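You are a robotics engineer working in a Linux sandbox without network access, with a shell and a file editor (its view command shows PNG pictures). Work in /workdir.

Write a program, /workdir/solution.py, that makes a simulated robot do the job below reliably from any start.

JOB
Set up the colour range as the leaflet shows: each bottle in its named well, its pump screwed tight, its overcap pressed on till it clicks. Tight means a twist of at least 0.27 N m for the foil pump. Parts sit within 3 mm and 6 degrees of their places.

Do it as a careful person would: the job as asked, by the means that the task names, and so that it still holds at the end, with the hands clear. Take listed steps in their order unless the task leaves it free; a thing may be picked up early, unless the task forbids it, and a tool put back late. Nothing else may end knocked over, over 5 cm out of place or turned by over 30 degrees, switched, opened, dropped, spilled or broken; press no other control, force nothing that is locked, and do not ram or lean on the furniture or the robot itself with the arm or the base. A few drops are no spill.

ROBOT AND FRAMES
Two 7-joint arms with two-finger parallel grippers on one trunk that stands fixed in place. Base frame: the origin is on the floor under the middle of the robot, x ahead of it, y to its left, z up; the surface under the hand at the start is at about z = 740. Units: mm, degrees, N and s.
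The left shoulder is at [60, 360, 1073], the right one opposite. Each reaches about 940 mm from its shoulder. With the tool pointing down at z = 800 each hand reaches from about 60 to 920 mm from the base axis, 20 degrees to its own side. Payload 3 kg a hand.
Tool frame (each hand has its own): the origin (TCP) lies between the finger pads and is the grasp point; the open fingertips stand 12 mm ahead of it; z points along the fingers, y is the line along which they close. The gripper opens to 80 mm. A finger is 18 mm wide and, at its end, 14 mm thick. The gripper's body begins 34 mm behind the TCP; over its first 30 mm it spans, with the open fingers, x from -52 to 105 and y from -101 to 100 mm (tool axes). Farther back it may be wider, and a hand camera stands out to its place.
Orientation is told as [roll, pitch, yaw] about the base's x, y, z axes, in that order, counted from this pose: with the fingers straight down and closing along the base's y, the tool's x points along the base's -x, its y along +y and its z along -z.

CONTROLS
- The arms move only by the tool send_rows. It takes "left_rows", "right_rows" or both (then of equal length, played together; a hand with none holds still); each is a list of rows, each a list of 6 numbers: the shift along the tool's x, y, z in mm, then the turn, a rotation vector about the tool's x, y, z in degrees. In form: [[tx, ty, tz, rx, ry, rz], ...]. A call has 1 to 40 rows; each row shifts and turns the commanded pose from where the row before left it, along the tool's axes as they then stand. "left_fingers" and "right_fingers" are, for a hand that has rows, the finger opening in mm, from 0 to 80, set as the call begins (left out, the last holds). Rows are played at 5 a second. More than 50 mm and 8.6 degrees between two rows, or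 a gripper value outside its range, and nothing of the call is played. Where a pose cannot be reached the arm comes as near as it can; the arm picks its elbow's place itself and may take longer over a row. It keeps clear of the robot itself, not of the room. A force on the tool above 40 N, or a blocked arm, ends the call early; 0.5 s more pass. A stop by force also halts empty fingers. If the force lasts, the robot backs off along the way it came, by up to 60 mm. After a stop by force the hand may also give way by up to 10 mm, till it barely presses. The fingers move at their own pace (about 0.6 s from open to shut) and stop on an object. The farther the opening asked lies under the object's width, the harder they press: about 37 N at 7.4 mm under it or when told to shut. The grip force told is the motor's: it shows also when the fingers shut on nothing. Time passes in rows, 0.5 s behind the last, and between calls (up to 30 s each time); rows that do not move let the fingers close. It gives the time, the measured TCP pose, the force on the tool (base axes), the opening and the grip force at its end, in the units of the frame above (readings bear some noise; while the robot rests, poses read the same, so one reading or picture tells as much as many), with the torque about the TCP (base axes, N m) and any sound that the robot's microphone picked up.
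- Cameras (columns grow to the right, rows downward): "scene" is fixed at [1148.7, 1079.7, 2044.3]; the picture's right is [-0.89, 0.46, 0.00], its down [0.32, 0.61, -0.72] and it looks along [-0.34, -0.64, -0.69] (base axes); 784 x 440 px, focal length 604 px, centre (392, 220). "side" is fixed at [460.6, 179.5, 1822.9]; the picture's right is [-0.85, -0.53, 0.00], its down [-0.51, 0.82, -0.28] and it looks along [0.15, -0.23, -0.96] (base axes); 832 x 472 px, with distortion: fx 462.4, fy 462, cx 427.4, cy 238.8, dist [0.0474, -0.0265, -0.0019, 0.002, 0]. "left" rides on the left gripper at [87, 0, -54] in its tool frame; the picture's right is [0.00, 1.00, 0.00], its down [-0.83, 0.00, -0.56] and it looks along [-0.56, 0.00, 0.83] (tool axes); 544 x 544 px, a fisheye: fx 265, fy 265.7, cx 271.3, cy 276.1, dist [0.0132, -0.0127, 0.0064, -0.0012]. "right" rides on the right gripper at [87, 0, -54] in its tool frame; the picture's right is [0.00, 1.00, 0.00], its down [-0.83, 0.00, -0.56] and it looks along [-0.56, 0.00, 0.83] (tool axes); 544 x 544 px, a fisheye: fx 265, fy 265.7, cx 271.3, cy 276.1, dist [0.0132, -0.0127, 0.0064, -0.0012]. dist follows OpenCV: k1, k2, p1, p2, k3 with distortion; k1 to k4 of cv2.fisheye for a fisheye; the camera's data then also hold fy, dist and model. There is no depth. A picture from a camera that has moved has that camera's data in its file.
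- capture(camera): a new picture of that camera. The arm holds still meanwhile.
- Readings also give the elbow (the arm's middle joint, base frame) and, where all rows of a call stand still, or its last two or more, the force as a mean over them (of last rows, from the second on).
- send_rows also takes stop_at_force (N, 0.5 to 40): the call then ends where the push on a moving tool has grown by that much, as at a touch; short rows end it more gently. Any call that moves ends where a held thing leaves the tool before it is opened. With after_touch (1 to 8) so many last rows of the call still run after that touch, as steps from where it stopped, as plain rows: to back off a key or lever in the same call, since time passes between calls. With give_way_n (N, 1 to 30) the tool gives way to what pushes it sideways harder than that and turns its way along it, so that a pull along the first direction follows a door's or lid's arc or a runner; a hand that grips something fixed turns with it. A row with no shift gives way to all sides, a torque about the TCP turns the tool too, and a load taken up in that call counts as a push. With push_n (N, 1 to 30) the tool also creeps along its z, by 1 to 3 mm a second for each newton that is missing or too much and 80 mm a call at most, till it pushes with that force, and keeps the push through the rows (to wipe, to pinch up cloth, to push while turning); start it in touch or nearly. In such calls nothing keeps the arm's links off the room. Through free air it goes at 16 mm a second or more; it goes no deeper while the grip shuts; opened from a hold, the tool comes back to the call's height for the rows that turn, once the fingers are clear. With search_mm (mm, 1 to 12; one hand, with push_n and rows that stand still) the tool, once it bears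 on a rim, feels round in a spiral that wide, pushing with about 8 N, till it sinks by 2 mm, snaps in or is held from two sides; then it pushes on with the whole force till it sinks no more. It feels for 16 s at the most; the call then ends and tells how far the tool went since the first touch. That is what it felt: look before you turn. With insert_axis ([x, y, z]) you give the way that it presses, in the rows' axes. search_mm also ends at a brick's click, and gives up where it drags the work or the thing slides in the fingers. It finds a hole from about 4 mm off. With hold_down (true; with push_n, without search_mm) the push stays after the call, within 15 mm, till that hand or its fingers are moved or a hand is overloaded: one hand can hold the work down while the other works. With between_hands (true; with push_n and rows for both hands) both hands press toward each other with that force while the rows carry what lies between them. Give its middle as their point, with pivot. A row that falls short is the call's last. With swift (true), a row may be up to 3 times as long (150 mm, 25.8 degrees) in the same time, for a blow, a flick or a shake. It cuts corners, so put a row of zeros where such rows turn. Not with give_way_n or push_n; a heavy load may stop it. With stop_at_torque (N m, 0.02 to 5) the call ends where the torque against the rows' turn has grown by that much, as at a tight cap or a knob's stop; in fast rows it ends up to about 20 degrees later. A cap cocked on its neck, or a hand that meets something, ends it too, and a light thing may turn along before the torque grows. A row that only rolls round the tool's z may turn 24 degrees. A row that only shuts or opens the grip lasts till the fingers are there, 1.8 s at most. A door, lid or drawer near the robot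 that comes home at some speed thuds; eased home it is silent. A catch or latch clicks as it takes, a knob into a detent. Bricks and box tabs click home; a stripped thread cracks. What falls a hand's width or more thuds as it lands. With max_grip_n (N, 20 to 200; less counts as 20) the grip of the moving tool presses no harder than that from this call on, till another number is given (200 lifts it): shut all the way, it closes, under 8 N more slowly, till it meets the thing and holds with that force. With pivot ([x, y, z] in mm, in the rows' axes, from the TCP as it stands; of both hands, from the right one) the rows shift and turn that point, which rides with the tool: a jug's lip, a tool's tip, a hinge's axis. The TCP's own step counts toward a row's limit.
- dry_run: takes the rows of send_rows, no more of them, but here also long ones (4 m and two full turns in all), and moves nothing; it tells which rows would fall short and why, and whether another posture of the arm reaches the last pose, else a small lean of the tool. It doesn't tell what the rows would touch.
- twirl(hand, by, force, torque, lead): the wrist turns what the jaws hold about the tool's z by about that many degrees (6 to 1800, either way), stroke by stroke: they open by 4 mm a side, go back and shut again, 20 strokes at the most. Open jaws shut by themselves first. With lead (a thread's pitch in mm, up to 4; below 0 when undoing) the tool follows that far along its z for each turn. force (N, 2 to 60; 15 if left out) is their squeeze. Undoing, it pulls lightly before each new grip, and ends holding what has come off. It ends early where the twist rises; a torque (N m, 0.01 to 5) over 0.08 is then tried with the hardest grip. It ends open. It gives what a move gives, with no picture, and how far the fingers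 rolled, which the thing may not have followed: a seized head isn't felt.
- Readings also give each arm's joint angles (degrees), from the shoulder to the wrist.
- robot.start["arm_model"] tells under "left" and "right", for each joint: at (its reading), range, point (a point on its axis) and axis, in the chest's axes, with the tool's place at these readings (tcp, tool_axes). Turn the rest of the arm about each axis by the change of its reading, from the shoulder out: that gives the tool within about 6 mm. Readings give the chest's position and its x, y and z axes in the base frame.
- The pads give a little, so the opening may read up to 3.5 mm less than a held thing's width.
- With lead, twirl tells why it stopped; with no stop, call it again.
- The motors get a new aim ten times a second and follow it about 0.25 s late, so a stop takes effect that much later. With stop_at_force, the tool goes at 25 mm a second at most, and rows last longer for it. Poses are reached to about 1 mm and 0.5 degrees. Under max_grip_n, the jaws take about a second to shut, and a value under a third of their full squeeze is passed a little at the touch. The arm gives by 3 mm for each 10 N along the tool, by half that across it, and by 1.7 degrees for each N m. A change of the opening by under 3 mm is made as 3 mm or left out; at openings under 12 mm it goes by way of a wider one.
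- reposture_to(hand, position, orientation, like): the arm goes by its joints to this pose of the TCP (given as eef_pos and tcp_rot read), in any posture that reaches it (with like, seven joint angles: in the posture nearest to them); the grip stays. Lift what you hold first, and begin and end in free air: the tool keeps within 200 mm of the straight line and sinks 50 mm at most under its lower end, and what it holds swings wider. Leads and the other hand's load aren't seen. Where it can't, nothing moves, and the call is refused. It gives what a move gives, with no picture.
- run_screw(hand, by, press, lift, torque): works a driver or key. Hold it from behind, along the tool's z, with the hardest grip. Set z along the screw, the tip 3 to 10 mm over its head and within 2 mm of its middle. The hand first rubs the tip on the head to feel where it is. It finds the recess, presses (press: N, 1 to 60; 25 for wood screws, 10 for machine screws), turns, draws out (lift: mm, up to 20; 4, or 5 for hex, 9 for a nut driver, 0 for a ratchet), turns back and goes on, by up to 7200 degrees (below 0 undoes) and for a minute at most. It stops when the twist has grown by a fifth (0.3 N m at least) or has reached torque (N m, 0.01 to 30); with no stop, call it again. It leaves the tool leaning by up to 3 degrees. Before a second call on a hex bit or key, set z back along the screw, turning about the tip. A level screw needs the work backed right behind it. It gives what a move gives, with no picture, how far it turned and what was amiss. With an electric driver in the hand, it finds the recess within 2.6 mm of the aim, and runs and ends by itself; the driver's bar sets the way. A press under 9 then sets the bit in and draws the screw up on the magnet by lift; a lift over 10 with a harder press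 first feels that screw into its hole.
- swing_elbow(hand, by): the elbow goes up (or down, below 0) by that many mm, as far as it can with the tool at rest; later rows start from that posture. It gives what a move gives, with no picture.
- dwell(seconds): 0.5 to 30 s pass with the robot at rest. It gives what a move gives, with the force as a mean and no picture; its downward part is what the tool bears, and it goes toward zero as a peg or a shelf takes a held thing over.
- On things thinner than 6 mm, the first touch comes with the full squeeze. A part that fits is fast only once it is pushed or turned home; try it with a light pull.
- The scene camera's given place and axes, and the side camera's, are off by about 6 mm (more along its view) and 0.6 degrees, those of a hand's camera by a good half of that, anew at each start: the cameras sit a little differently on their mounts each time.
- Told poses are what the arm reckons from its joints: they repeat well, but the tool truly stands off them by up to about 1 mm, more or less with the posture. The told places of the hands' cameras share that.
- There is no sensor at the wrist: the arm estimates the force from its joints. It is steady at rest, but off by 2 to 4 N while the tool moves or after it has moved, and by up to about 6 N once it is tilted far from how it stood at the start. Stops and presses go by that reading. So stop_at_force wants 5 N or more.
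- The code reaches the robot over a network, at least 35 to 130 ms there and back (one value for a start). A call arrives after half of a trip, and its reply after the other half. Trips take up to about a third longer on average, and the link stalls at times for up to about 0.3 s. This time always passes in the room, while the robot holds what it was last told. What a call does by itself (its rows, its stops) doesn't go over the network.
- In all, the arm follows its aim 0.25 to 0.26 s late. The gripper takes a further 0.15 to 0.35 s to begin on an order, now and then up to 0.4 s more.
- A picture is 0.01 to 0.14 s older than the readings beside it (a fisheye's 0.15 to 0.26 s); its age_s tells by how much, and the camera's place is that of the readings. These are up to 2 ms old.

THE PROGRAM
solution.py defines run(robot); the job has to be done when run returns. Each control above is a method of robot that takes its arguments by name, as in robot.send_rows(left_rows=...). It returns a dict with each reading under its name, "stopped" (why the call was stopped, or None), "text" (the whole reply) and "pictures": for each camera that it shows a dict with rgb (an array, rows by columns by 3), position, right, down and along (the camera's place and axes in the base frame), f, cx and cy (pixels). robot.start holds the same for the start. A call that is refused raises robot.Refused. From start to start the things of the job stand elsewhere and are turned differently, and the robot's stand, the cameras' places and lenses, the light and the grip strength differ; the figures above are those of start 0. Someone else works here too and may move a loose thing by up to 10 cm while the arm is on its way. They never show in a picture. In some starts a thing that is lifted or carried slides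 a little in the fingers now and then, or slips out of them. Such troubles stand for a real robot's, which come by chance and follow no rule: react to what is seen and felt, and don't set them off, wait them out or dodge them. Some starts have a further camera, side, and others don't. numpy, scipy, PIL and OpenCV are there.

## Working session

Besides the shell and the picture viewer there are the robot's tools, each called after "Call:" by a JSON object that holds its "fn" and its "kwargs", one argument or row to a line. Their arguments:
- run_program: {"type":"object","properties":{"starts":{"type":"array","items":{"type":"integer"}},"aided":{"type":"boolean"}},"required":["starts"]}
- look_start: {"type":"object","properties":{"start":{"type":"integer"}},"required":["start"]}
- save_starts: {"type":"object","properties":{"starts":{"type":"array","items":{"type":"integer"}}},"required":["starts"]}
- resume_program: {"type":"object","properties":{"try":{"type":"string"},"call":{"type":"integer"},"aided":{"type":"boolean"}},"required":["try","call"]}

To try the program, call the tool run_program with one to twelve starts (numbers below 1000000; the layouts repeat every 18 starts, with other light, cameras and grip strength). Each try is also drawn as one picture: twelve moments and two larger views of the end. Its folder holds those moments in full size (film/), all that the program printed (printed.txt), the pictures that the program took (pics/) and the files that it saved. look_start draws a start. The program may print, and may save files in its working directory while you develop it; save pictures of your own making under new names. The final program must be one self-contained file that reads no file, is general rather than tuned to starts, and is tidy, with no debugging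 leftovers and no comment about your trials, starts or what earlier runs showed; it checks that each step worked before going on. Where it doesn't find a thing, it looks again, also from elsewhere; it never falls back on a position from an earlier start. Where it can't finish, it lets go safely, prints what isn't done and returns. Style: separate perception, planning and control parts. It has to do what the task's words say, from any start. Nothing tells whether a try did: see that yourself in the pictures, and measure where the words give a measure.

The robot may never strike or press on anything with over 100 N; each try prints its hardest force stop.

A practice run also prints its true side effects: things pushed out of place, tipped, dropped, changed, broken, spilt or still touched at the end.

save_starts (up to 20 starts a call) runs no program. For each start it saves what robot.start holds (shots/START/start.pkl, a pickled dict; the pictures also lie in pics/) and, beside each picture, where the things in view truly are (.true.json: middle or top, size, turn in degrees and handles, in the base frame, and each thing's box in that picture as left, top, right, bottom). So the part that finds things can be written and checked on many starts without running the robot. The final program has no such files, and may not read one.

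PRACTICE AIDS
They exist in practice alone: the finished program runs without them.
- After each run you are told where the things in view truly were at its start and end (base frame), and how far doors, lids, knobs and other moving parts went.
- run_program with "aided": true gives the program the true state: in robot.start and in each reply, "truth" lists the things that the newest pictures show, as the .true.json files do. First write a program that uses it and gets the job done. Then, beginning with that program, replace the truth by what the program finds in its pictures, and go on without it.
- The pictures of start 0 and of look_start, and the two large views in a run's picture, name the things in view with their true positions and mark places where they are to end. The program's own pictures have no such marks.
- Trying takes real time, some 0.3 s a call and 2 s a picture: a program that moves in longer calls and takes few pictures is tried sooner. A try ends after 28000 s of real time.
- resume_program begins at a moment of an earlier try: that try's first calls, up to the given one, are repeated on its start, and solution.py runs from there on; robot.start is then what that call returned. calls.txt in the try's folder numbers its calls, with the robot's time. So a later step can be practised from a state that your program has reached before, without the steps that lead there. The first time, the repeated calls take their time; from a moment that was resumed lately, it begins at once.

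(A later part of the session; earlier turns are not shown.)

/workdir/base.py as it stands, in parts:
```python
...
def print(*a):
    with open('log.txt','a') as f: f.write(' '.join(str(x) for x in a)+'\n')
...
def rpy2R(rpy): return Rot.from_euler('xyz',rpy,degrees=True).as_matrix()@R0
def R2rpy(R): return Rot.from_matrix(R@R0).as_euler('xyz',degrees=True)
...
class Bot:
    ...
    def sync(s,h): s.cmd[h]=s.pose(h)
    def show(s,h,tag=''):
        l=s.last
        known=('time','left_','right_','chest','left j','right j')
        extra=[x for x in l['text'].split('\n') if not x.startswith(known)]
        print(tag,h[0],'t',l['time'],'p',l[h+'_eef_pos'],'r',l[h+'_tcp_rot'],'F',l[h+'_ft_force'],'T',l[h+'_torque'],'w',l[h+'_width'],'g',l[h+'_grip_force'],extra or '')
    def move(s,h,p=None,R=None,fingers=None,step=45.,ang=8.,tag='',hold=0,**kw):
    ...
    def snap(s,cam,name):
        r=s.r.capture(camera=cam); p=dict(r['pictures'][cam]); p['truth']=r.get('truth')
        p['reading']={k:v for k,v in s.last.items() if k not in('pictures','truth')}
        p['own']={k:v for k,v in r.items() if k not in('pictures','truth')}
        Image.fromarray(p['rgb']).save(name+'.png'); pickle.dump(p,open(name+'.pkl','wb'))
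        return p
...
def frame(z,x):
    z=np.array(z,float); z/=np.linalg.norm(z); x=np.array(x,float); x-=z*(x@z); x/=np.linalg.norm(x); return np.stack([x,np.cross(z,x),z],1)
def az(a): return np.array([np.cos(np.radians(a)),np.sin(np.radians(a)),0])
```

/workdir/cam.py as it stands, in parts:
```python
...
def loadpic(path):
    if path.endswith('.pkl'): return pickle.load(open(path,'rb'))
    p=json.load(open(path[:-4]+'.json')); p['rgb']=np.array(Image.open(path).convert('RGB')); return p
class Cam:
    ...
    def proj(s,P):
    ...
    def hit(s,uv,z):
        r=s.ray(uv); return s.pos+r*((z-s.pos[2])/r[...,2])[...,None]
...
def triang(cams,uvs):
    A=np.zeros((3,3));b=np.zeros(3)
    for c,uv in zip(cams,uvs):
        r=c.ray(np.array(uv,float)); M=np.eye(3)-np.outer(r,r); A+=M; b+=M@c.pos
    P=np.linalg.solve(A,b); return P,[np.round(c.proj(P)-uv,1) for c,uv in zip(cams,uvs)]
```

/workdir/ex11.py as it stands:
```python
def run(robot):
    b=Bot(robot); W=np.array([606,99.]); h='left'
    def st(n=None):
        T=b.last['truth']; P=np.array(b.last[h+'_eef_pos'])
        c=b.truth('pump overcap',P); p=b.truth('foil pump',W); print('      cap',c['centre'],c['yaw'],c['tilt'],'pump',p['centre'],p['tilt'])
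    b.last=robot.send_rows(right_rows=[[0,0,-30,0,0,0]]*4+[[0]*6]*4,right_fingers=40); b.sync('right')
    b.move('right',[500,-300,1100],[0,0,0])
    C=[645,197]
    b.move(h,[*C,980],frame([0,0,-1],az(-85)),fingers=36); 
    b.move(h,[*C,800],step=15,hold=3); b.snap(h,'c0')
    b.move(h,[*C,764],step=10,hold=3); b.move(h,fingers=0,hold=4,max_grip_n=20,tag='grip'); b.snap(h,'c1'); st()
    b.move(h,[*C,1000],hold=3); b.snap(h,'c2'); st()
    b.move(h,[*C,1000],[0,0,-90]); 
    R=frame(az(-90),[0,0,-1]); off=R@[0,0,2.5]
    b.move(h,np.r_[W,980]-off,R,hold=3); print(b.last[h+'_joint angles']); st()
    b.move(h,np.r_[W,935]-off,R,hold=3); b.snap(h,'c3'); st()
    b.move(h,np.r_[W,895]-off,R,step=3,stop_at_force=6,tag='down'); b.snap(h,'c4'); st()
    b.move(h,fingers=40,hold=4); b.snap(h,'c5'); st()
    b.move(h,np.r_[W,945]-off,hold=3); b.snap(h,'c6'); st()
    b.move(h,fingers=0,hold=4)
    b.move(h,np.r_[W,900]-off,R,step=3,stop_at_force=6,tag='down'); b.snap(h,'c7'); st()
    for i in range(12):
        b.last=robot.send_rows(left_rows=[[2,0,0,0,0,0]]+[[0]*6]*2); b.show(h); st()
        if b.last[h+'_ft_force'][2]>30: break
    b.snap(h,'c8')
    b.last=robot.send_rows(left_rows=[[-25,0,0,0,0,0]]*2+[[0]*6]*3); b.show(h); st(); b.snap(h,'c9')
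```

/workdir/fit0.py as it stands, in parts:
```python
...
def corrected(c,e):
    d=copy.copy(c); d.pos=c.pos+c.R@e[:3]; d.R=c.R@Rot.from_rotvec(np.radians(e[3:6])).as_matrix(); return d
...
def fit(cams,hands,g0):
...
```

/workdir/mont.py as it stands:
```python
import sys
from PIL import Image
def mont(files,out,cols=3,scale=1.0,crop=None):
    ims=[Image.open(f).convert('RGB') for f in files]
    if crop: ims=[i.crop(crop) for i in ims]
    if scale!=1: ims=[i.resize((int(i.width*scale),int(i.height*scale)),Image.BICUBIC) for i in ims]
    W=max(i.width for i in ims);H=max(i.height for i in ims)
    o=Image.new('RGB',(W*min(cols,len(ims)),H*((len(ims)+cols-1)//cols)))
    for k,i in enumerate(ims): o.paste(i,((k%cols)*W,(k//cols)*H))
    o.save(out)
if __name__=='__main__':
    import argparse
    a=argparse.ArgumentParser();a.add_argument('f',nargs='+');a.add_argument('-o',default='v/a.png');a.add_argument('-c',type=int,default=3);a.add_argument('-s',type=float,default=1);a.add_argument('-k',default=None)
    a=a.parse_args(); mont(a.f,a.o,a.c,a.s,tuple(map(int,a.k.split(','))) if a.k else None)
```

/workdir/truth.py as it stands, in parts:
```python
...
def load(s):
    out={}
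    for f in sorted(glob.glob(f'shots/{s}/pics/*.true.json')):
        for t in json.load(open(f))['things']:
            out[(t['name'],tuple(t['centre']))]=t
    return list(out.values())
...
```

View /workdir/v/a.png

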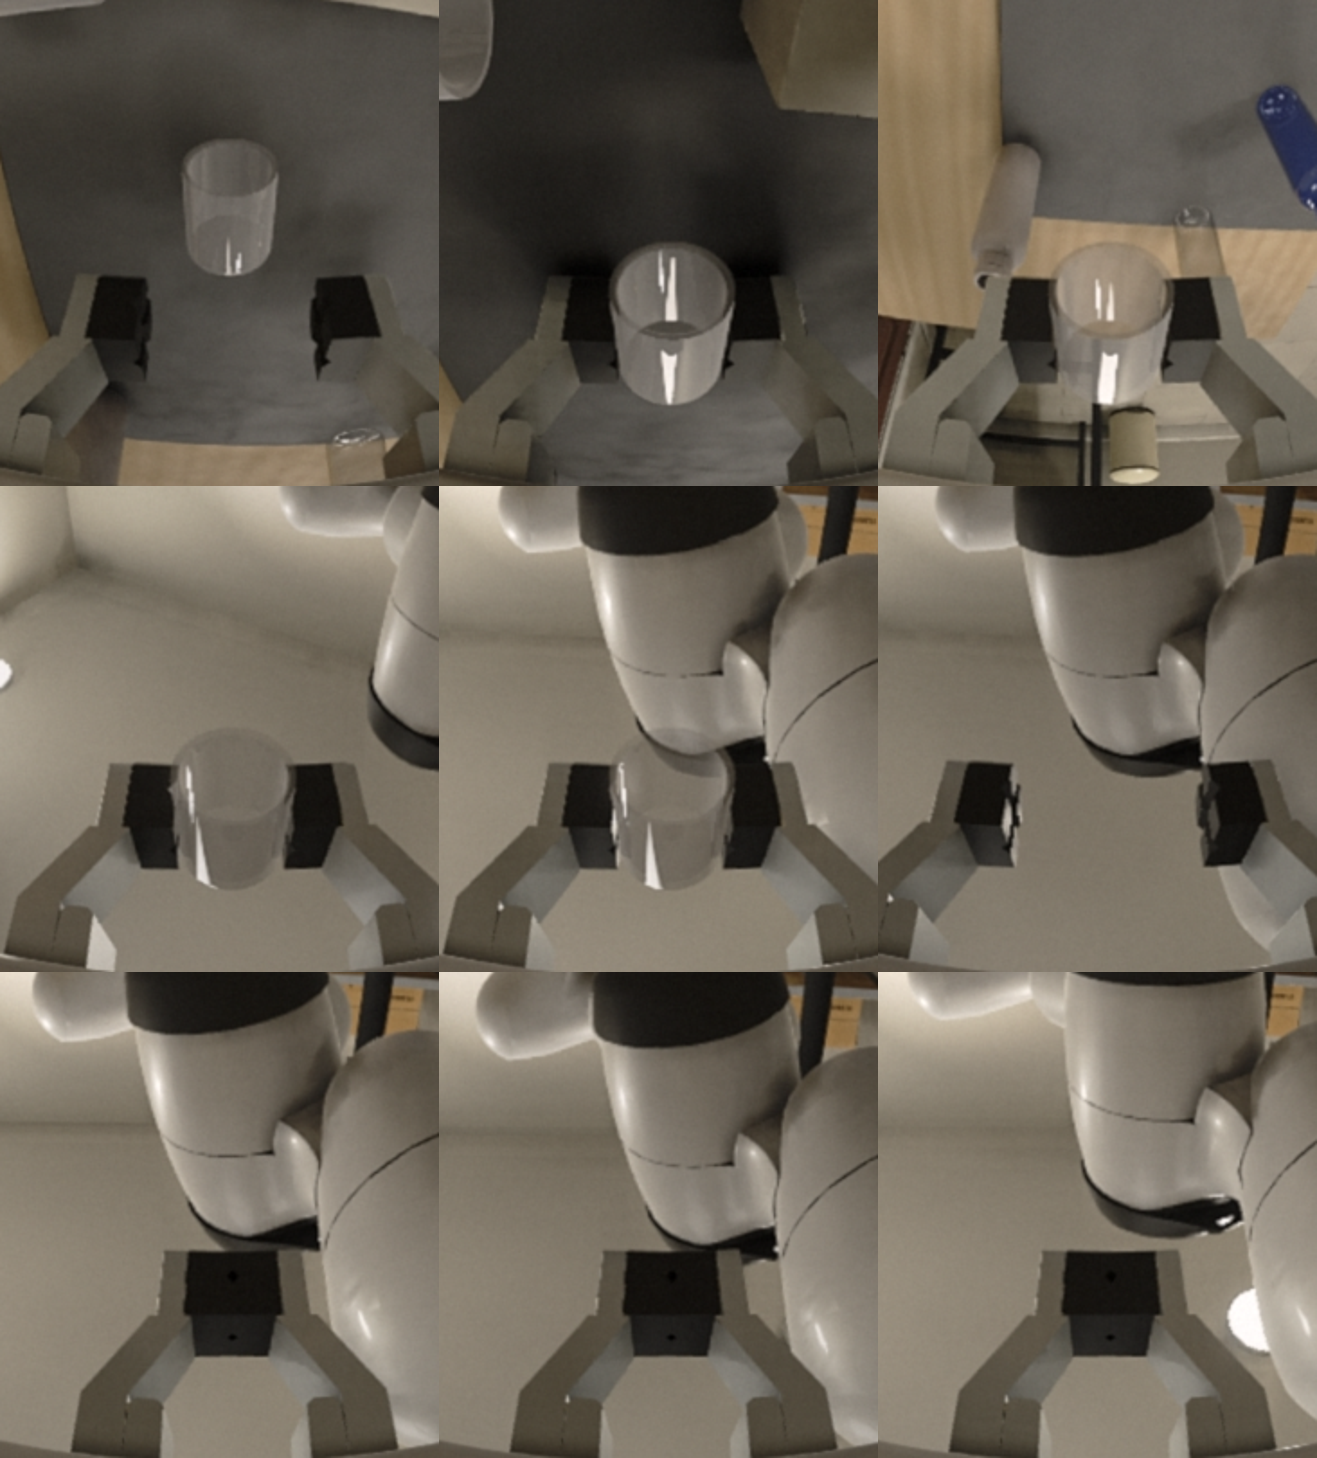

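```bash
cd /workdir && sed -i 's/b.move(h,\[\*C,1000\],\[0,0,-90\]); /b.move(h,[*C,1000],[0,0,0]); b.move(h,[*C,1000],[0,0,-90]); /' ex11.py && cat base.py ex11.py > solution.py; python - <<'EOF'
import pickle
d=pickle.load(open('shots/7/start.pkl','rb'))
print(d['arm_model']['left']); print(d.keys()); print(d['text'])
EOF
```

```text
{'at': [4.98, -4.84, 3.58, 124.92, 0.35, 59.9, 8.38], 'range': [[-164.0, 164.0], [-99.0, 99.0], [-164.0, 164.0], [6.0, 174.0], [-164.0, 164.0], [-33.0, 179.0], [-209.0, 119.0]], 'point': [[60.0, 360.0, 0.0], [60.0, 360.0, 0.0], [33.4, 362.3, 314.9], [114.7, 350.1, 321.8], [484.3, 295.2, 200.7], [484.3, 295.2, 200.7], [571.4, 282.4, 93.7]], 'axis': [[0.0, 0.0, -1.0], [0.0868, 0.9962, 0.0], [0.0841, -0.0073, -0.9964], [0.1486, 0.9889, 0.0053], [-0.856, 0.1259, 0.5013], [0.1455, 0.9894, -0.0001], [-0.0001, 0.0001, 1.0]], 'slides': [False, False, False, False, False, False, False], 'tcp': [571.4, 282.4, -6.3], 'tool_axes': [[-1.0, -0.0003, -0.0001], [-0.0003, 1.0, -0.0001], [0.0001, -0.0001, -1.0]]}
dict_keys(['stopped', 'text', 'time', 'left_eef_pos', 'left_tcp_rot', 'left_ft_force', 'left_torque', 'left_width', 'left_grip_force', 'left_joint angles', 'left_elbow', 'right_eef_pos', 'right_tcp_rot', 'right_ft_force', 'right_torque', 'right_width', 'right_grip_force', 'right_joint angles', 'right_elbow', 'chest position', 'chest axes', 'pictures', 'arm_model'])
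time: 0.0
left_eef_pos: [571.4, 282.4, 1066.7]
left_tcp_rot: [0.0, 0.0, 0.0]
left_ft_force: [0.0, 0.0, 0.0]
left_torque: [0.0, 0.0, 0.0]
left_width: 80.0
left_grip_force: 0.0
left_joint angles: [5.0, -4.8, 3.6, 124.9, 0.4, 59.9, 8.4]
left_elbow: [114.9, 350.0, 1395.1]
right_eef_pos: [631.6, -281.7, 1108.3]
right_tcp_rot: [0.0, 0.1, 0.1]
right_ft_force: [0.0, 0.0, 0.0]
right_torque: [0.0, 0.0, 0.0]
right_width: 80.0
right_grip_force: 0.1
right_joint angles: [5.3, 3.6, 2.6, 108.4, -0.2, 68.0, 7.8]
right_elbow: [161.0, -347.1, 1382.9]
chest position: [0.0, -0.0, 1072.8]
chest axes: [[1.0, 0.0, 0.0], [0.0, 1.0, 0.0], [0.0, 0.0, 1.0]]
```

Call:
{"fn": "resume_program", "kwargs": {
  "try": "009_start7",
  "call": 91,
  "aided": true
}}

```text
start 7: the program ran to its end; ended at 242 s after 34 calls; force stops 0; side effects: none; picture: runs/016_start7/film.png
truly, at the start (base frame, mm): display bottle middle [478.0, 131.0, 812.0], turned -11.0 degrees; display bottle middle [699.0, 346.0, 812.0], turned -84.0 degrees; display bottle middle [504.0, 276.0, 812.0], turned 12.0 degrees; display bottle middle [481.0, 68.0, 812.0], turned -154.0 degrees; display bottle middle [547.0, 397.0, 812.0], turned 66.0 degrees; foil pump middle [487.0, -226.0, 829.0], turned -90.0 degrees; pump overcap middle [425.0, 87.0, 761.0], turned 25.0 degrees; foil pump middle [487.0, -276.0, 829.0], turned -90.0 degrees; pump overcap middle [691.0, 135.0, 761.0], turned -172.0 degrees; foil pump middle [487.0, -326.0, 829.0], turned -90.0 degrees; pump overcap middle [645.0, 197.0, 761.0], turned -85.0 degrees; foil pump middle [487.0, -376.0, 829.0], turned -90.0 degrees; pump overcap middle [447.0, 9.0, 761.0], turned -64.0 degrees; foil pump middle [487.0, -426.0,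 829.0], turned -90.0 degrees; pump overcap middle [474.0, -117.0, 761.0], turned 27.0 degrees; second foil pump head middle [487.0, -276.0, 901.0], slid to -0.0 (shut 0.0, open 5.0)
truly, at the end (base frame, mm): display bottle middle [607.0, 98.0, 820.0], turned -49.0 degrees; display bottle middle [699.0, 346.0, 812.0], turned -84.0 degrees; display bottle middle [504.0, 276.0, 812.0], turned 12.0 degrees; display bottle middle [481.0, 68.0, 812.0], turned -154.0 degrees; display bottle middle [547.0, 397.0, 812.0], turned 66.0 degrees; foil pump middle [607.0, 98.0, 831.0], turned 61.0 degrees; pump overcap middle [425.0, 87.0, 761.0], turned 25.0 degrees; foil pump middle [486.0, -282.0, 829.0], turned -86.0 degrees; pump overcap middle [691.0, 135.0, 761.0], turned -172.0 degrees; foil pump middle [487.0, -326.0, 829.0], turned -90.0 degrees; pump overcap middle [607.0, 98.0, 901.0], turned 89.0 degrees; foil pump middle [487.0, -376.0, 829.0], turned -90.0 degrees; pump overcap middle [447.0, 9.0, 761.0], turned -64.0 degrees; foil pump middle [487.0, -426.0, 829.0], turned -90.0 degrees; pump overcap middle [474.0, -117.0, 761.0], turned 27.0 degrees; first foil pump head middle [607.0, 98.0, 903.0], slid to -0.0 (shut 0.0, open 5.0)
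truly, parts that move: second foil pump head slides from 0 (shut) to 5 (open) mm: -0 at the start, -0 to -0 on the way, -0 at the end; first foil pump head slides from 0 (shut) to 5 (open) mm: 0 at the start, 0 to 0 on the way, -0 at the end
```

```bash
cd /workdir && tail -n +8 runs/016_start7/log.txt | cut -c1-200; cd runs/016_start7; python ../../mont.py c3.png c4.png c5.png c6.png c7.png c9.png -o ../../v/a.png -k 150,200,394,470 -s 1.8
```

```text
      cap [645.0, 197.0, 997.0] -134.0 90 pump [607.0, 99.0, 831.0] 0
 l t 210.7 p [644.7, 198.0, 1000.1] r [-0.1, 0.2, 0.3] F [0.9, 0.1, 1.5] T [-0.13, -0.11, 0.31] w 21.8 g 17.1 
 l t 213.7 p [644.8, 198.0, 999.7] r [-0.2, 0.1, -89.8] F [0.3, 0.5, 0.4] T [0.18, -0.27, 0.06] w 21.8 g 17.7 
 l t 217.2 p [605.7, 103.0, 980.0] r [166.3, -89.9, 103.8] F [2.8, 1.2, 0.0] T [0.22, -0.03, -0.26] w 21.8 g 17.5 
[-21.1, 29.2, 29.4, 119.5, 86.6, 75.8, -145.7]
      cap [606.0, 100.0, 979.0] 90.0 1 pump [607.0, 99.0, 831.0] 0
 l t 218.6 p [605.8, 102.1, 934.7] r [164.5, -89.9, 105.6] F [2.0, 1.3, 0.4] T [0.17, -0.14, -0.17] w 21.8 g 17.6 
      cap [606.0, 99.0, 934.0] 90.0 1 pump [607.0, 99.0, 831.0] 0
down l t 222.0 p [606.5, 102.3, 903.3] r [162.7, -89.9, 107.4] F [1.2, 2.7, 2.2] T [0.19, 0.03, -0.07] w 21.8 g 17.6 ["stopped in row 13 (left hand): the force on the tool changed by as much as was as
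      cap [606.0, 99.0, 902.0] 90.0 1 pump [606.0, 99.0, 831.0] 0
 l t 224.2 p [606.5, 102.3, 903.2] r [164.1, -89.9, 106.0] F [1.2, 2.7, 0.8] T [0.17, 0.03, -0.09] w 39.8 g 0.0 
      cap [606.0, 99.0, 902.0] 89.0 0 pump [607.0, 99.0, 831.0] 0
 l t 225.7 p [605.6, 101.4, 944.6] r [165.4, -89.9, 104.7] F [2.7, 1.0, 0.6] T [0.15, 0.06, -0.23] w 39.8 g 0.1 
      cap [606.0, 99.0, 902.0] 89.0 0 pump [607.0, 99.0, 831.0] 0
 l t 229.3 p [605.6, 101.4, 944.6] r [165.4, -89.9, 104.7] F [2.9, 1.2, 0.6] T [0.19, 0.06, -0.24] w 0.0 g 0.2 
down l t 231.6 p [606.1, 101.1, 924.9] r [165.7, -89.9, 104.4] F [0.5, 1.6, 1.6] T [0.2, 0.14, 0.02] w 0.0 g 0.1 ["stopped in row 9 (left hand): the force on the tool changed by as much as was asked; 
      cap [607.0, 99.0, 902.0] 89.0 0 pump [607.0, 99.0, 831.0] 0
 l t 233.0 p [605.9, 101.1, 924.7] r [153.0, -89.8, 117.1] F [0.9, 1.4, 6.8] T [0.24, 0.19, -0.06] w 0.0 g 0.0 
      cap [607.0, 99.0, 902.0] 89.0 0 pump [607.0, 99.0, 830.0] 0
 l t 234.1 p [606.1, 100.8, 924.4] r [128.8, -90.0, 141.2] F [0.7, 0.6, 12.8] T [0.32, 0.23, -0.03] w 0.0 g 0.1 
      cap [607.0, 99.0, 902.0] 89.0 0 pump [607.0, 99.0, 830.0] 0
 l t 235.3 p [606.0, 100.8, 924.1] r [133.0, -89.8, 137.0] F [1.0, 0.7, 17.3] T [0.3, 0.2, -0.05] w 0.0 g 0.2 
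      cap [607.0, 98.0, 901.0] 89.0 1 pump [607.0, 99.0, 830.0] 0
 l t 236.4 p [605.9, 100.8, 923.2] r [105.0, -90.0, 165.0] F [0.6, 1.8, 20.5] T [0.42, 0.3, -0.04] w 0.0 g 0.3 ['heard: snap']
      cap [607.0, 99.0, 901.0] 89.0 0 pump [607.0, 99.0, 830.0] 0
 l t 237.6 p [606.2, 100.6, 923.1] r [115.5, -90.0, 154.5] F [-0.2, 2.1, 26.7] T [0.45, 0.36, 0.01] w 0.0 g 0.3 
      cap [607.0, 98.0, 901.0] 89.0 0 pump [607.0, 98.0, 830.0] 0
 l t 238.8 p [606.4, 100.5, 923.3] r [116.4, -90.0, 153.5] F [-0.5, 2.6, 29.4] T [0.46, 0.38, -0.03] w 0.0 g 1.1 
      cap [607.0, 98.0, 900.0] 89.0 0 pump [607.0, 98.0, 830.0] 0
 l t 239.9 p [606.2, 100.7, 923.2] r [124.3, -89.9, 145.7] F [-1.0, 2.5, 34.7] T [0.46, 0.37, 0.02] w 0.0 g 1.7 
      cap [607.0, 98.0, 900.0] 89.0 0 pump [607.0, 98.0, 830.0] 0
 l t 241.7 p [605.5, 101.2, 960.8] r [-50.8, -90.0, -39.1] F [0.6, 1.5, 0.8] T [0.3, -0.02, 0.03] w 0.0 g 0.1 
      cap [607.0, 98.0, 901.0] 89.0 0 pump [607.0, 98.0, 831.0] 0
```

View /workdir/v/a.png

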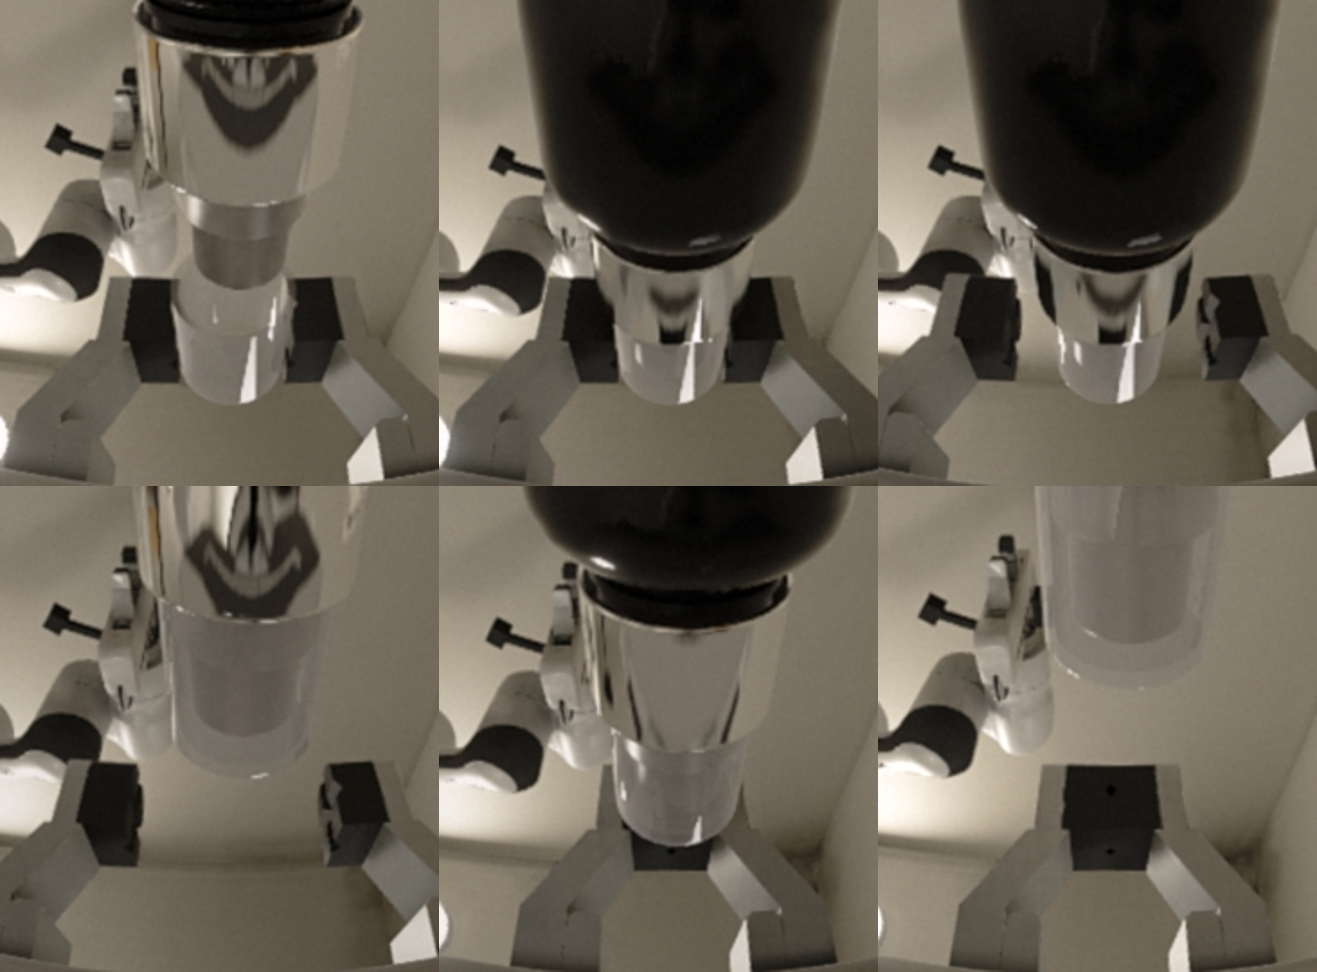

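```bash
cd /workdir && cat > ex12.py <<'EOF'
def run(robot):
    b=Bot(robot); h='left'
    def rp(h,p,R,like=None):
        t=b.last['time']
        try:
            kw=dict(like=like) if like is not None else {}
            b.last=robot.reposture_to(hand=h,position=list(map(float,p)),orientation=list(map(float,R2rpy(R))),**kw); b.sync(h); b.show(h,'rp %.1f'%(b.last['time']-t)); print(b.last[h+'_joint angles'],b.last[h+'_elbow'],list(b.last))
        except robot.Refused as e: print('refused',e)
    r=robot.dry_run(left_rows=[[0,0,100,0,0,0],[0,0,0,0,0,150],[0,0,0,0,0,150],[0,-900,0,0,0,0]]); print({k:v for k,v in r.items() if k not in('pictures','truth')})
    r=robot.dry_run(left_rows=[[0,0,100,0,0,0]]); print({k:v for k,v in r.items() if k not in('pictures','truth')})
    rp(h,[500,200,1100],rpy2R([0,0,120])); b.snap(h,'d0')
    rp(h,[500,200,1100],rpy2R([0,0,-170])); b.snap(h,'d1')
    rp(h,[500,200,1100],frame(az(0),[0,0,-1]),[0,0,0,130,0,150,0]); b.snap(h,'d2'); b.snap('scene','s0')
    rp(h,[600,100,1050],frame(az(-20),[0,0,1]),[59,56,-6,91,-117,69,-26]); b.snap(h,'d3'); b.snap('scene','s1')
    rp(h,[600,300,1100],rpy2R([0,0,0]),[5,-5,3,125,0,60,8])
    rp(h,[600,300,1100],rpy2R([0,0,0]),[45,-5,-40,125,0,60,8])
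    rp(h,[600,100,900],rpy2R([0,0,0]),[5,-5,3,125,0,60,8]) if 0 else None
    b.move(h,[700,350,1100],[0,-30,-60],hold=4); b.snap(h,'d4'); b.snap('scene','s2')
    h='right'
    b.move(h,[430,-150,1020],[0,0,-90],hold=4); b.snap(h,'d5')
    b.move(h,[520,-250,1050],[0,0,90],hold=4); b.snap(h,'d6')
    b.move(h,[560,-380,1000],[0,0,180],hold=4); b.snap(h,'d7')
    b.move(h,[560,-380,1100],[0,0,90],hold=4); b.move(h,[560,-380,1100],[0,0,0],hold=4)
    b.move(h,[600,-400,1100],[0,-50,-40],hold=4); b.snap(h,'d8')
    b.move(h,[650,-300,1100],[0,-50,30],hold=4); b.snap(h,'d9')
EOF
cat base.py ex12.py > solution.py
```

```text
(no output)
```

Call:
{"fn": "run_program", "kwargs": {
  "starts": [7],
  "aided": true
}}

```text
start 7: the program ran to its end; ended at 54 s after 29 calls; force stops 0; side effects: none; picture: runs/017_start7/film.png
truly, at the start (base frame, mm): display bottle middle [478.0, 131.0, 812.0], turned -11.0 degrees; display bottle middle [699.0, 346.0, 812.0], turned -84.0 degrees; display bottle middle [504.0, 276.0, 812.0], turned 12.0 degrees; display bottle middle [481.0, 68.0, 812.0], turned -154.0 degrees; display bottle middle [547.0, 397.0, 812.0], turned 66.0 degrees; foil pump middle [487.0, -226.0, 829.0], turned -90.0 degrees; pump overcap middle [425.0, 87.0, 761.0], turned 25.0 degrees; foil pump middle [487.0, -276.0, 829.0], turned -90.0 degrees; pump overcap middle [691.0, 135.0, 761.0], turned -172.0 degrees; foil pump middle [487.0, -326.0, 829.0], turned -90.0 degrees; pump overcap middle [645.0, 197.0, 761.0], turned -85.0 degrees; foil pump middle [487.0, -376.0, 829.0], turned -90.0 degrees; pump overcap middle [447.0, 9.0, 761.0], turned -64.0 degrees; foil pump middle [487.0, -426.0, 829.0], turned -90.0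 degrees; pump overcap middle [474.0, -117.0, 761.0], turned 27.0 degrees; second foil pump head middle [487.0, -276.0, 901.0], slid to -0.0 (shut 0.0, open 5.0)
truly, at the end (base frame, mm): display bottle middle [478.0, 131.0, 812.0], turned -11.0 degrees; display bottle middle [699.0, 346.0, 812.0], turned -84.0 degrees; display bottle middle [504.0, 276.0, 812.0], turned 12.0 degrees; display bottle middle [481.0, 68.0, 812.0], turned -154.0 degrees; display bottle middle [547.0, 397.0, 812.0], turned 66.0 degrees; foil pump middle [487.0, -226.0, 829.0], turned -90.0 degrees; pump overcap middle [425.0, 87.0, 761.0], turned 25.0 degrees; foil pump middle [487.0, -276.0, 829.0], turned -90.0 degrees; pump overcap middle [691.0, 135.0, 761.0], turned -172.0 degrees; foil pump middle [487.0, -326.0, 829.0], turned -90.0 degrees; pump overcap middle [645.0, 197.0, 761.0], turned -85.0 degrees; foil pump middle [487.0, -376.0, 829.0], turned -90.0 degrees; pump overcap middle [447.0, 9.0, 761.0], turned -64.0 degrees; foil pump middle [487.0, -426.0, 829.0], turned -90.0 degrees; pump overcap middle [474.0, -117.0, 761.0], turned 27.0 degrees; second foil pump head middle [487.0, -276.0, 901.0], slid to -0.0 (shut 0.0, open 5.0)
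truly, parts that move: second foil pump head slides from 0 (shut) to 5 (open) mm: -0 at the start, -0 to -0 on the way, -0 at the end; first foil pump head slides from 0 (shut) to 5 (open) mm: -0 at the start, -0 to -0 on the way, -0 at the end; fourth foil pump head slides from 0 (shut) to 5 (open) mm: -0 at the start, -0 to -0 on the way, -0 at the end
solution.py:68: UserWarning: Gimbal lock detected. Setting third angle to zero since it is not possible to uniquely determine all angles.
  rp(h,[500,200,1100],frame(az(0),[0,0,-1]),[0,0,0,130,0,150,0]); b.snap(h,'d2'); b.snap('scene','s0')
solution.py:69: UserWarning: Gimbal lock detected. Setting third angle to zero since it is not possible to uniquely determine all angles.
  rp(h,[600,100,1050],frame(az(-20),[0,0,1]),[59,56,-6,91,-117,69,-26]); b.snap(h,'d3'); b.snap('scene','s1')
```

```bash
cd /workdir && cut -c1-700 runs/017_start7/log.txt; cd runs/017_start7; python ../../mont.py d4.png d5.png d6.png d7.png d8.png d9.png -o ../../v/a.png;  python ../../mont.py s0.png s1.png -c 2 -o ../../v/b.png
```

```text
{'stopped': None, 'text': 'left hand would fall short: row 3, 4 (row 3: joint 2, 7 at its end (1 is at the shoulder); short by 1.0 mm and 34.0 degrees; no clear posture reaches the last pose from here)', 'left hand would fall short': 'row 3, 4 (row 3: joint 2, 7 at its end (1 is at the shoulder); short by 1.0 mm and 34.0 degrees; no clear posture reaches the last pose from here)'}
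{'stopped': None, 'text': 'every row is in reach', 'every row is in reach': ''}
rp 3.2 l t 3.2 p [500.0, 199.6, 1100.1] r [-0.2, -0.1, 119.9] F [1.4, 0.7, 1.8] T [0.3, 0.04, 0.01] w 80.0 g 0.0 
[-78.7, -79.7, 62.4, 124.2, 65.1, 105.9, 90.9] [72.0, 47.1, 1167.0] ['stopped', 'text', 'time', 'left_eef_pos', 'left_tcp_rot', 'left_ft_force', 'left_torque', 'left_width', 'left_grip_force', 'left_joint angles', 'left_elbow', 'right_eef_pos', 'right_tcp_rot', 'right_ft_force', 'right_torque', 'right_width', 'right_grip_force', 'right_joint angles', 'right_elbow', 'chest position', 'chest axes', 'truth', 'pictures']
rp 6.7 l t 9.9 p [500.4, 200.4, 1099.7] r [0.1, -0.1, -170.0] F [0.0, 0.7, 1.7] T [0.21, -0.01, -0.07] w 80.0 g 0.0 
[14.4, -14.9, 5.1, 130.7, 1.6, 64.2, -151.4] [56.0, 353.0, 1400.2] ['stopped', 'text', 'time', 'left_eef_pos', 'left_tcp_rot', 'left_ft_force', 'left_torque', 'left_width', 'left_grip_force', 'left_joint angles', 'left_elbow', 'right_eef_pos', 'right_tcp_rot', 'right_ft_force', 'right_torque', 'right_width', 'right_grip_force', 'right_joint angles', 'right_elbow', 'chest position', 'chest axes', 'truth', 'pictures']
rp 4.5 l t 14.4 p [499.8, 200.1, 1100.2] r [57.7, -90.0, -57.8] F [2.5, 1.2, 0.3] T [0.3, -0.05, 0.09] w 80.0 g 0.1 
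[-32.9, -49.1, 62.4, 155.4, -149.7, 27.9, -163.7] [-80.1, 182.0, 1309.0] ['stopped', 'text', 'time', 'left_eef_pos', 'left_tcp_rot', 'left_ft_force', 'left_torque', 'left_width', 'left_grip_force', 'left_joint angles', 'left_elbow', 'right_eef_pos', 'right_tcp_rot', 'right_ft_force', 'right_torque', 'right_width', 'right_grip_force', 'right_joint angles', 'right_elbow', 'chest position', 'chest axes', 'truth', 'pictures']
refused it found no way there; nothing moved
rp 5.7 l t 20.1 p [599.6, 300.2, 1099.7] r [0.0, 0.2, 0.0] F [1.4, 0.9, 1.9] T [0.01, -0.03, 0.06] w 80.0 g 0.0 
[-0.2, -1.9, 6.5, 116.4, 0.3, 65.6, 6.1] [130.9, 351.0, 1392.0] ['stopped', 'text', 'time', 'left_eef_pos', 'left_tcp_rot', 'left_ft_force', 'left_torque', 'left_width', 'left_grip_force', 'left_joint angles', 'left_elbow', 'right_eef_pos', 'right_tcp_rot', 'right_ft_force', 'right_torque', 'right_width', 'right_grip_force', 'right_joint angles', 'right_elbow', 'chest position', 'chest axes', 'truth', 'pictures']
rp 1.8 l t 21.9 p [599.5, 300.0, 1099.7] r [0.0, 0.2, -0.1] F [1.3, -0.2, 1.6] T [0.02, -0.02, 0.1] w 80.0 g 0.2 
[22.7, -2.0, -16.2, 116.5, -0.6, 65.6, 6.7] [131.8, 355.1, 1392.0] ['stopped', 'text', 'time', 'left_eef_pos', 'left_tcp_rot', 'left_ft_force', 'left_torque', 'left_width', 'left_grip_force', 'left_joint angles', 'left_elbow', 'right_eef_pos', 'right_tcp_rot', 'right_ft_force', 'right_torque', 'right_width', 'right_grip_force', 'right_joint angles', 'right_elbow', 'chest position', 'chest axes', 'truth', 'pictures']
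 l t 25.0 p [700.4, 350.5, 1100.7] r [0.1, -29.9, -59.9] F [1.4, 1.4, -0.1] T [-0.04, -0.02, -0.06] w 80.0 g 0.2 
 r t 29.2 p [430.2, -150.5, 1019.6] r [0.3, 0.0, -90.1] F [-0.5, 1.3, -0.1] T [-0.11, 0.03, 0.17] w 80.0 g 0.1 
 r t 35.4 p [520.1, -249.9, 1050.0] r [0.0, 0.0, 90.1] F [-2.6, 1.5, -0.2] T [-0.25, -0.11, -0.11] w 80.0 g 0.0 
 r t 39.4 p [560.0, -379.4, 999.2] r [-0.3, 0.0, 180.0] F [-2.0, -0.3, 0.1] T [0.16, -0.17, -0.05] w 80.0 g 0.1 
 r t 43.3 p [560.1, -379.6, 1098.7] r [-0.2, -0.1, 90.0] F [-2.5, 1.0, -0.4] T [-0.11, -0.27, -0.05] w 80.0 g 0.1 
 r t 47.1 p [559.8, -380.0, 1099.0] r [0.0, -0.1, 0.0] F [-1.9, 1.5, -0.7] T [0.07, -0.1, -0.11] w 80.0 g 0.0 
 r t 50.0 p [599.8, -399.7, 1099.2] r [0.0, -50.1, -40.1] F [-2.6, 1.8, 0.6] T [-0.05, -0.25, -0.1] w 80.0 g 0.0 
 r t 53.9 p [649.3, -299.8, 1098.8] r [-0.4, -49.9, 30.5] F [-4.5, 2.8, 2.6] T [-0.28, -0.27, -0.33] w 80.0 g 0.1 
```

View /workdir/v/a.png

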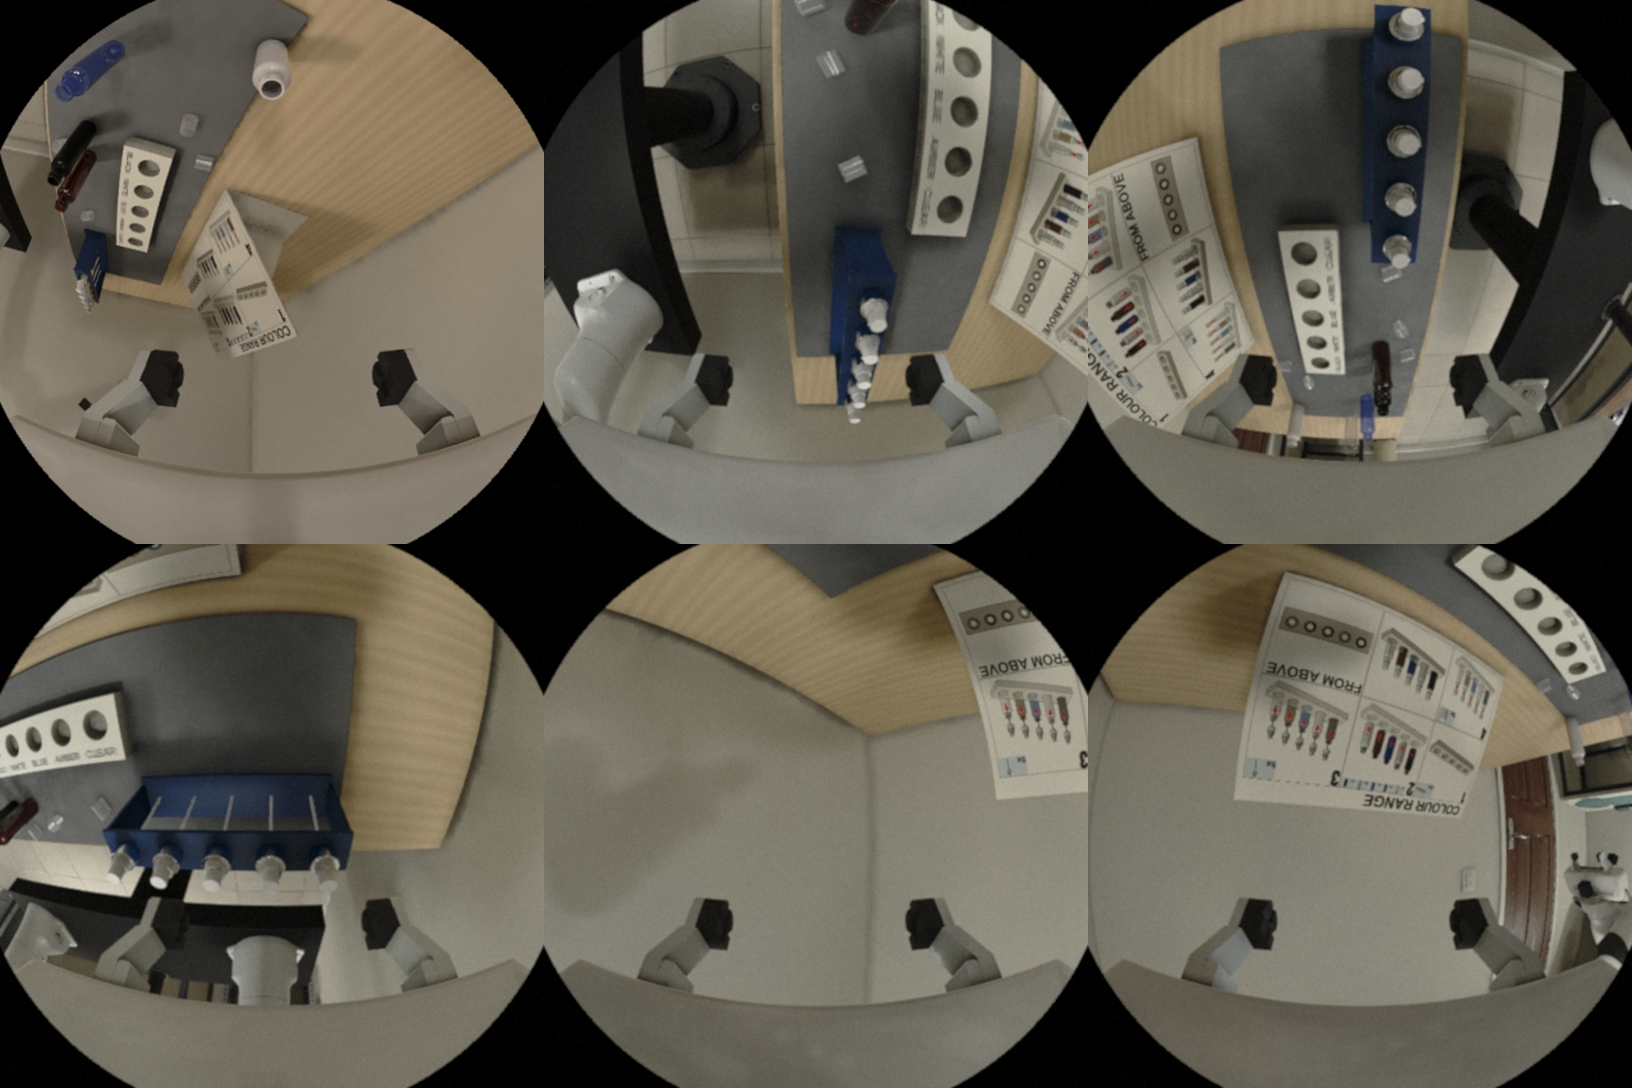

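```bash
cd /workdir && cat > meas.py <<'EOF'
from fit0 import *
np.set_printoptions(precision=1,suppress=True,linewidth=200)
cams=[Cam(loadpic(f'runs/005_start7/{h}{i}.pkl')) for h in ('left','right') for i in range(8)]
x,per=fit(cams,[0]*8+[1]*8,[487+113,-29,778,0,62.5,19.5,-49,34,161,-161]); print(x)
EL,ER=x[10:16],x[16:]
def L(f,h): return corrected(Cam(loadpic(f)),EL if h=='l' else ER)
D={i:L(f'runs/017_start7/d{i}.pkl','l' if i<5 else 'r') for i in range(10)}
O=np.array([x[0],x[1],0])
if __name__=='__main__':
  def h(i,uv,z,n): print(n,D[i].hit(np.array(uv,float),z)-O)
  h(7,(357,620-544),750,'mat far right'); h(6,(1220-1088,47),750,'mat far right'); h(8,(834-544,597-544),750,'mat far right')
  h(4,(306,18),750,'mat far left'); h(5,(796-544,356),750,'mat near right'); h(5,(797-544,404),740,'table near right'); h(7,(441,847-544),740,'table near right')
  h(8,(868-544,736-544),740,'table far right'); h(7,(494,640-544),740,'table right')
  h(9,(1285-1088,572-544),742,'leaflet bottom right'); h(9,(1503-1088,678-544),742,'leaflet bottom left'); h(4,(227,190),742,'leaflet bottom left'); h(6,(1197-1088,138),742,'lbr')
  for n,v in (('top right',[(9,(1234-1088,799-544)),(8,(997-544,799-544)),(4,(230,358))]),('top left',[(9,(1462-1088,817-544)),(4,(297,337))]),('bottom left',[(9,(1503-1088,678-544)),(4,(227,190)),(6,(1254-1088,338))]),('bottom right',[(9,(1285-1088,572-544)),(8,(934-544,587-544)),(6,(1197-1088,138))])):
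    P,r=triang([D[i] for i,_ in v],[uv for _,uv in v]); print(n,P-O,r)
  for i in (0,3,4,7):
    c=L(f'sv/7/L{i}.pkl','l')
  c=L('sv/7/L3.pkl','l'); print('mat near left',c.hit(np.array([243,699-544.]),750)-O,'table near left',c.hit(np.array([394,695-544.]),740)-O, c.hit(np.array([328,968-544.]),740)-O)
  ims=[]
  for c in (D[5],D[6],D[7],L('runs/006_start7/b1.pkl','r'),L('sv/7/R1.pkl','r'),L('runs/014_start7/c2.pkl','r')):
    im=cv2.resize(c.rgb,None,fx=2,fy=2,interpolation=cv2.INTER_CUBIC); im=(255*(im/255.)**0.6).astype(np.uint8)
    def box(x0,x1,y0,y1,z0,z1,col):
        C=np.array([[a,b,d] for a in (x0,x1) for b in (y0,y1) for d in (z0,z1)],float)+O
        for i in range(8):
            for k in (1,2,4):
                if not i&k:
                    p=c.proj(np.linspace(C[i],C[i|k],20))*2+.5; cv2.polylines(im,[(p*16).astype(np.int32)],False,col,1,cv2.LINE_AA,4)
    box(-137,-97,-421.5,-171.5,750,864,(255,0,0)); box(-50,34.7,-165.5,165.5,750,775,(0,255,0))
    u=c.proj(O+[-117,-250,800])*2; u=np.clip(u,270,1088-270).astype(int); ims.append(im[u[1]-270:u[1]+270,u[0]-270:u[0]+270])
  Image.fromarray(np.vstack([np.hstack(ims[:3]),np.hstack(ims[3:])])).save('v/a.png')
EOF
python meas.py
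```

```text
[ 604.3  -29.6  774.7   -0.1   64.    19.6  -50.1   34.8  165.5 -166.1   -1.2   -0.4    3.3   -0.5   -0.6    0.    -0.7   -2.2   -9.     0.1   -0.4    0.1]
mat far right [ 104.7 -440.6  750. ]
mat far right [ 103.7 -439.8  750. ]
mat far right [ 106.4 -433.5  750. ]
mat far left [105.9 437.1 750. ]
mat near right [-214.8 -436.7  750. ]
table near right [-225.7 -653.3  740. ]
table near right [-223.7 -652.7  740. ]
table far right [ 568.7 -653.4  740. ]
table right [ 132.8 -652.7  740. ]
leaflet bottom right [ 158.9 -311.8  742. ]
leaflet bottom left [151.6 114.7 742. ]
leaflet bottom left [153.1 101.2 742. ]
lbr [ 158.3 -312.   742. ]
top right [ 339.1 -308.2  997. ] [array([-0. , -1.5]), array([ 0.2, -2.1]), array([0.1, 1.7])]
top left [ 294.6  112.  1005.8] [array([-0.2,  0.9]), array([-0.2, -1.1])]
bottom left [150.1 103.4 743.6] [array([-2.2, -2. ]), array([-1.1, -0.6]), array([-0.3,  2.7])]
bottom right [ 138.7 -312.1  773.2] [array([ 0.8, -0. ]), array([-0.9, -0.3]), array([-0.6,  0.2])]
mat near left [-212.   441.5  750. ] table near left [-225.7  644.9  740. ] [565.  655.2 740. ]
```

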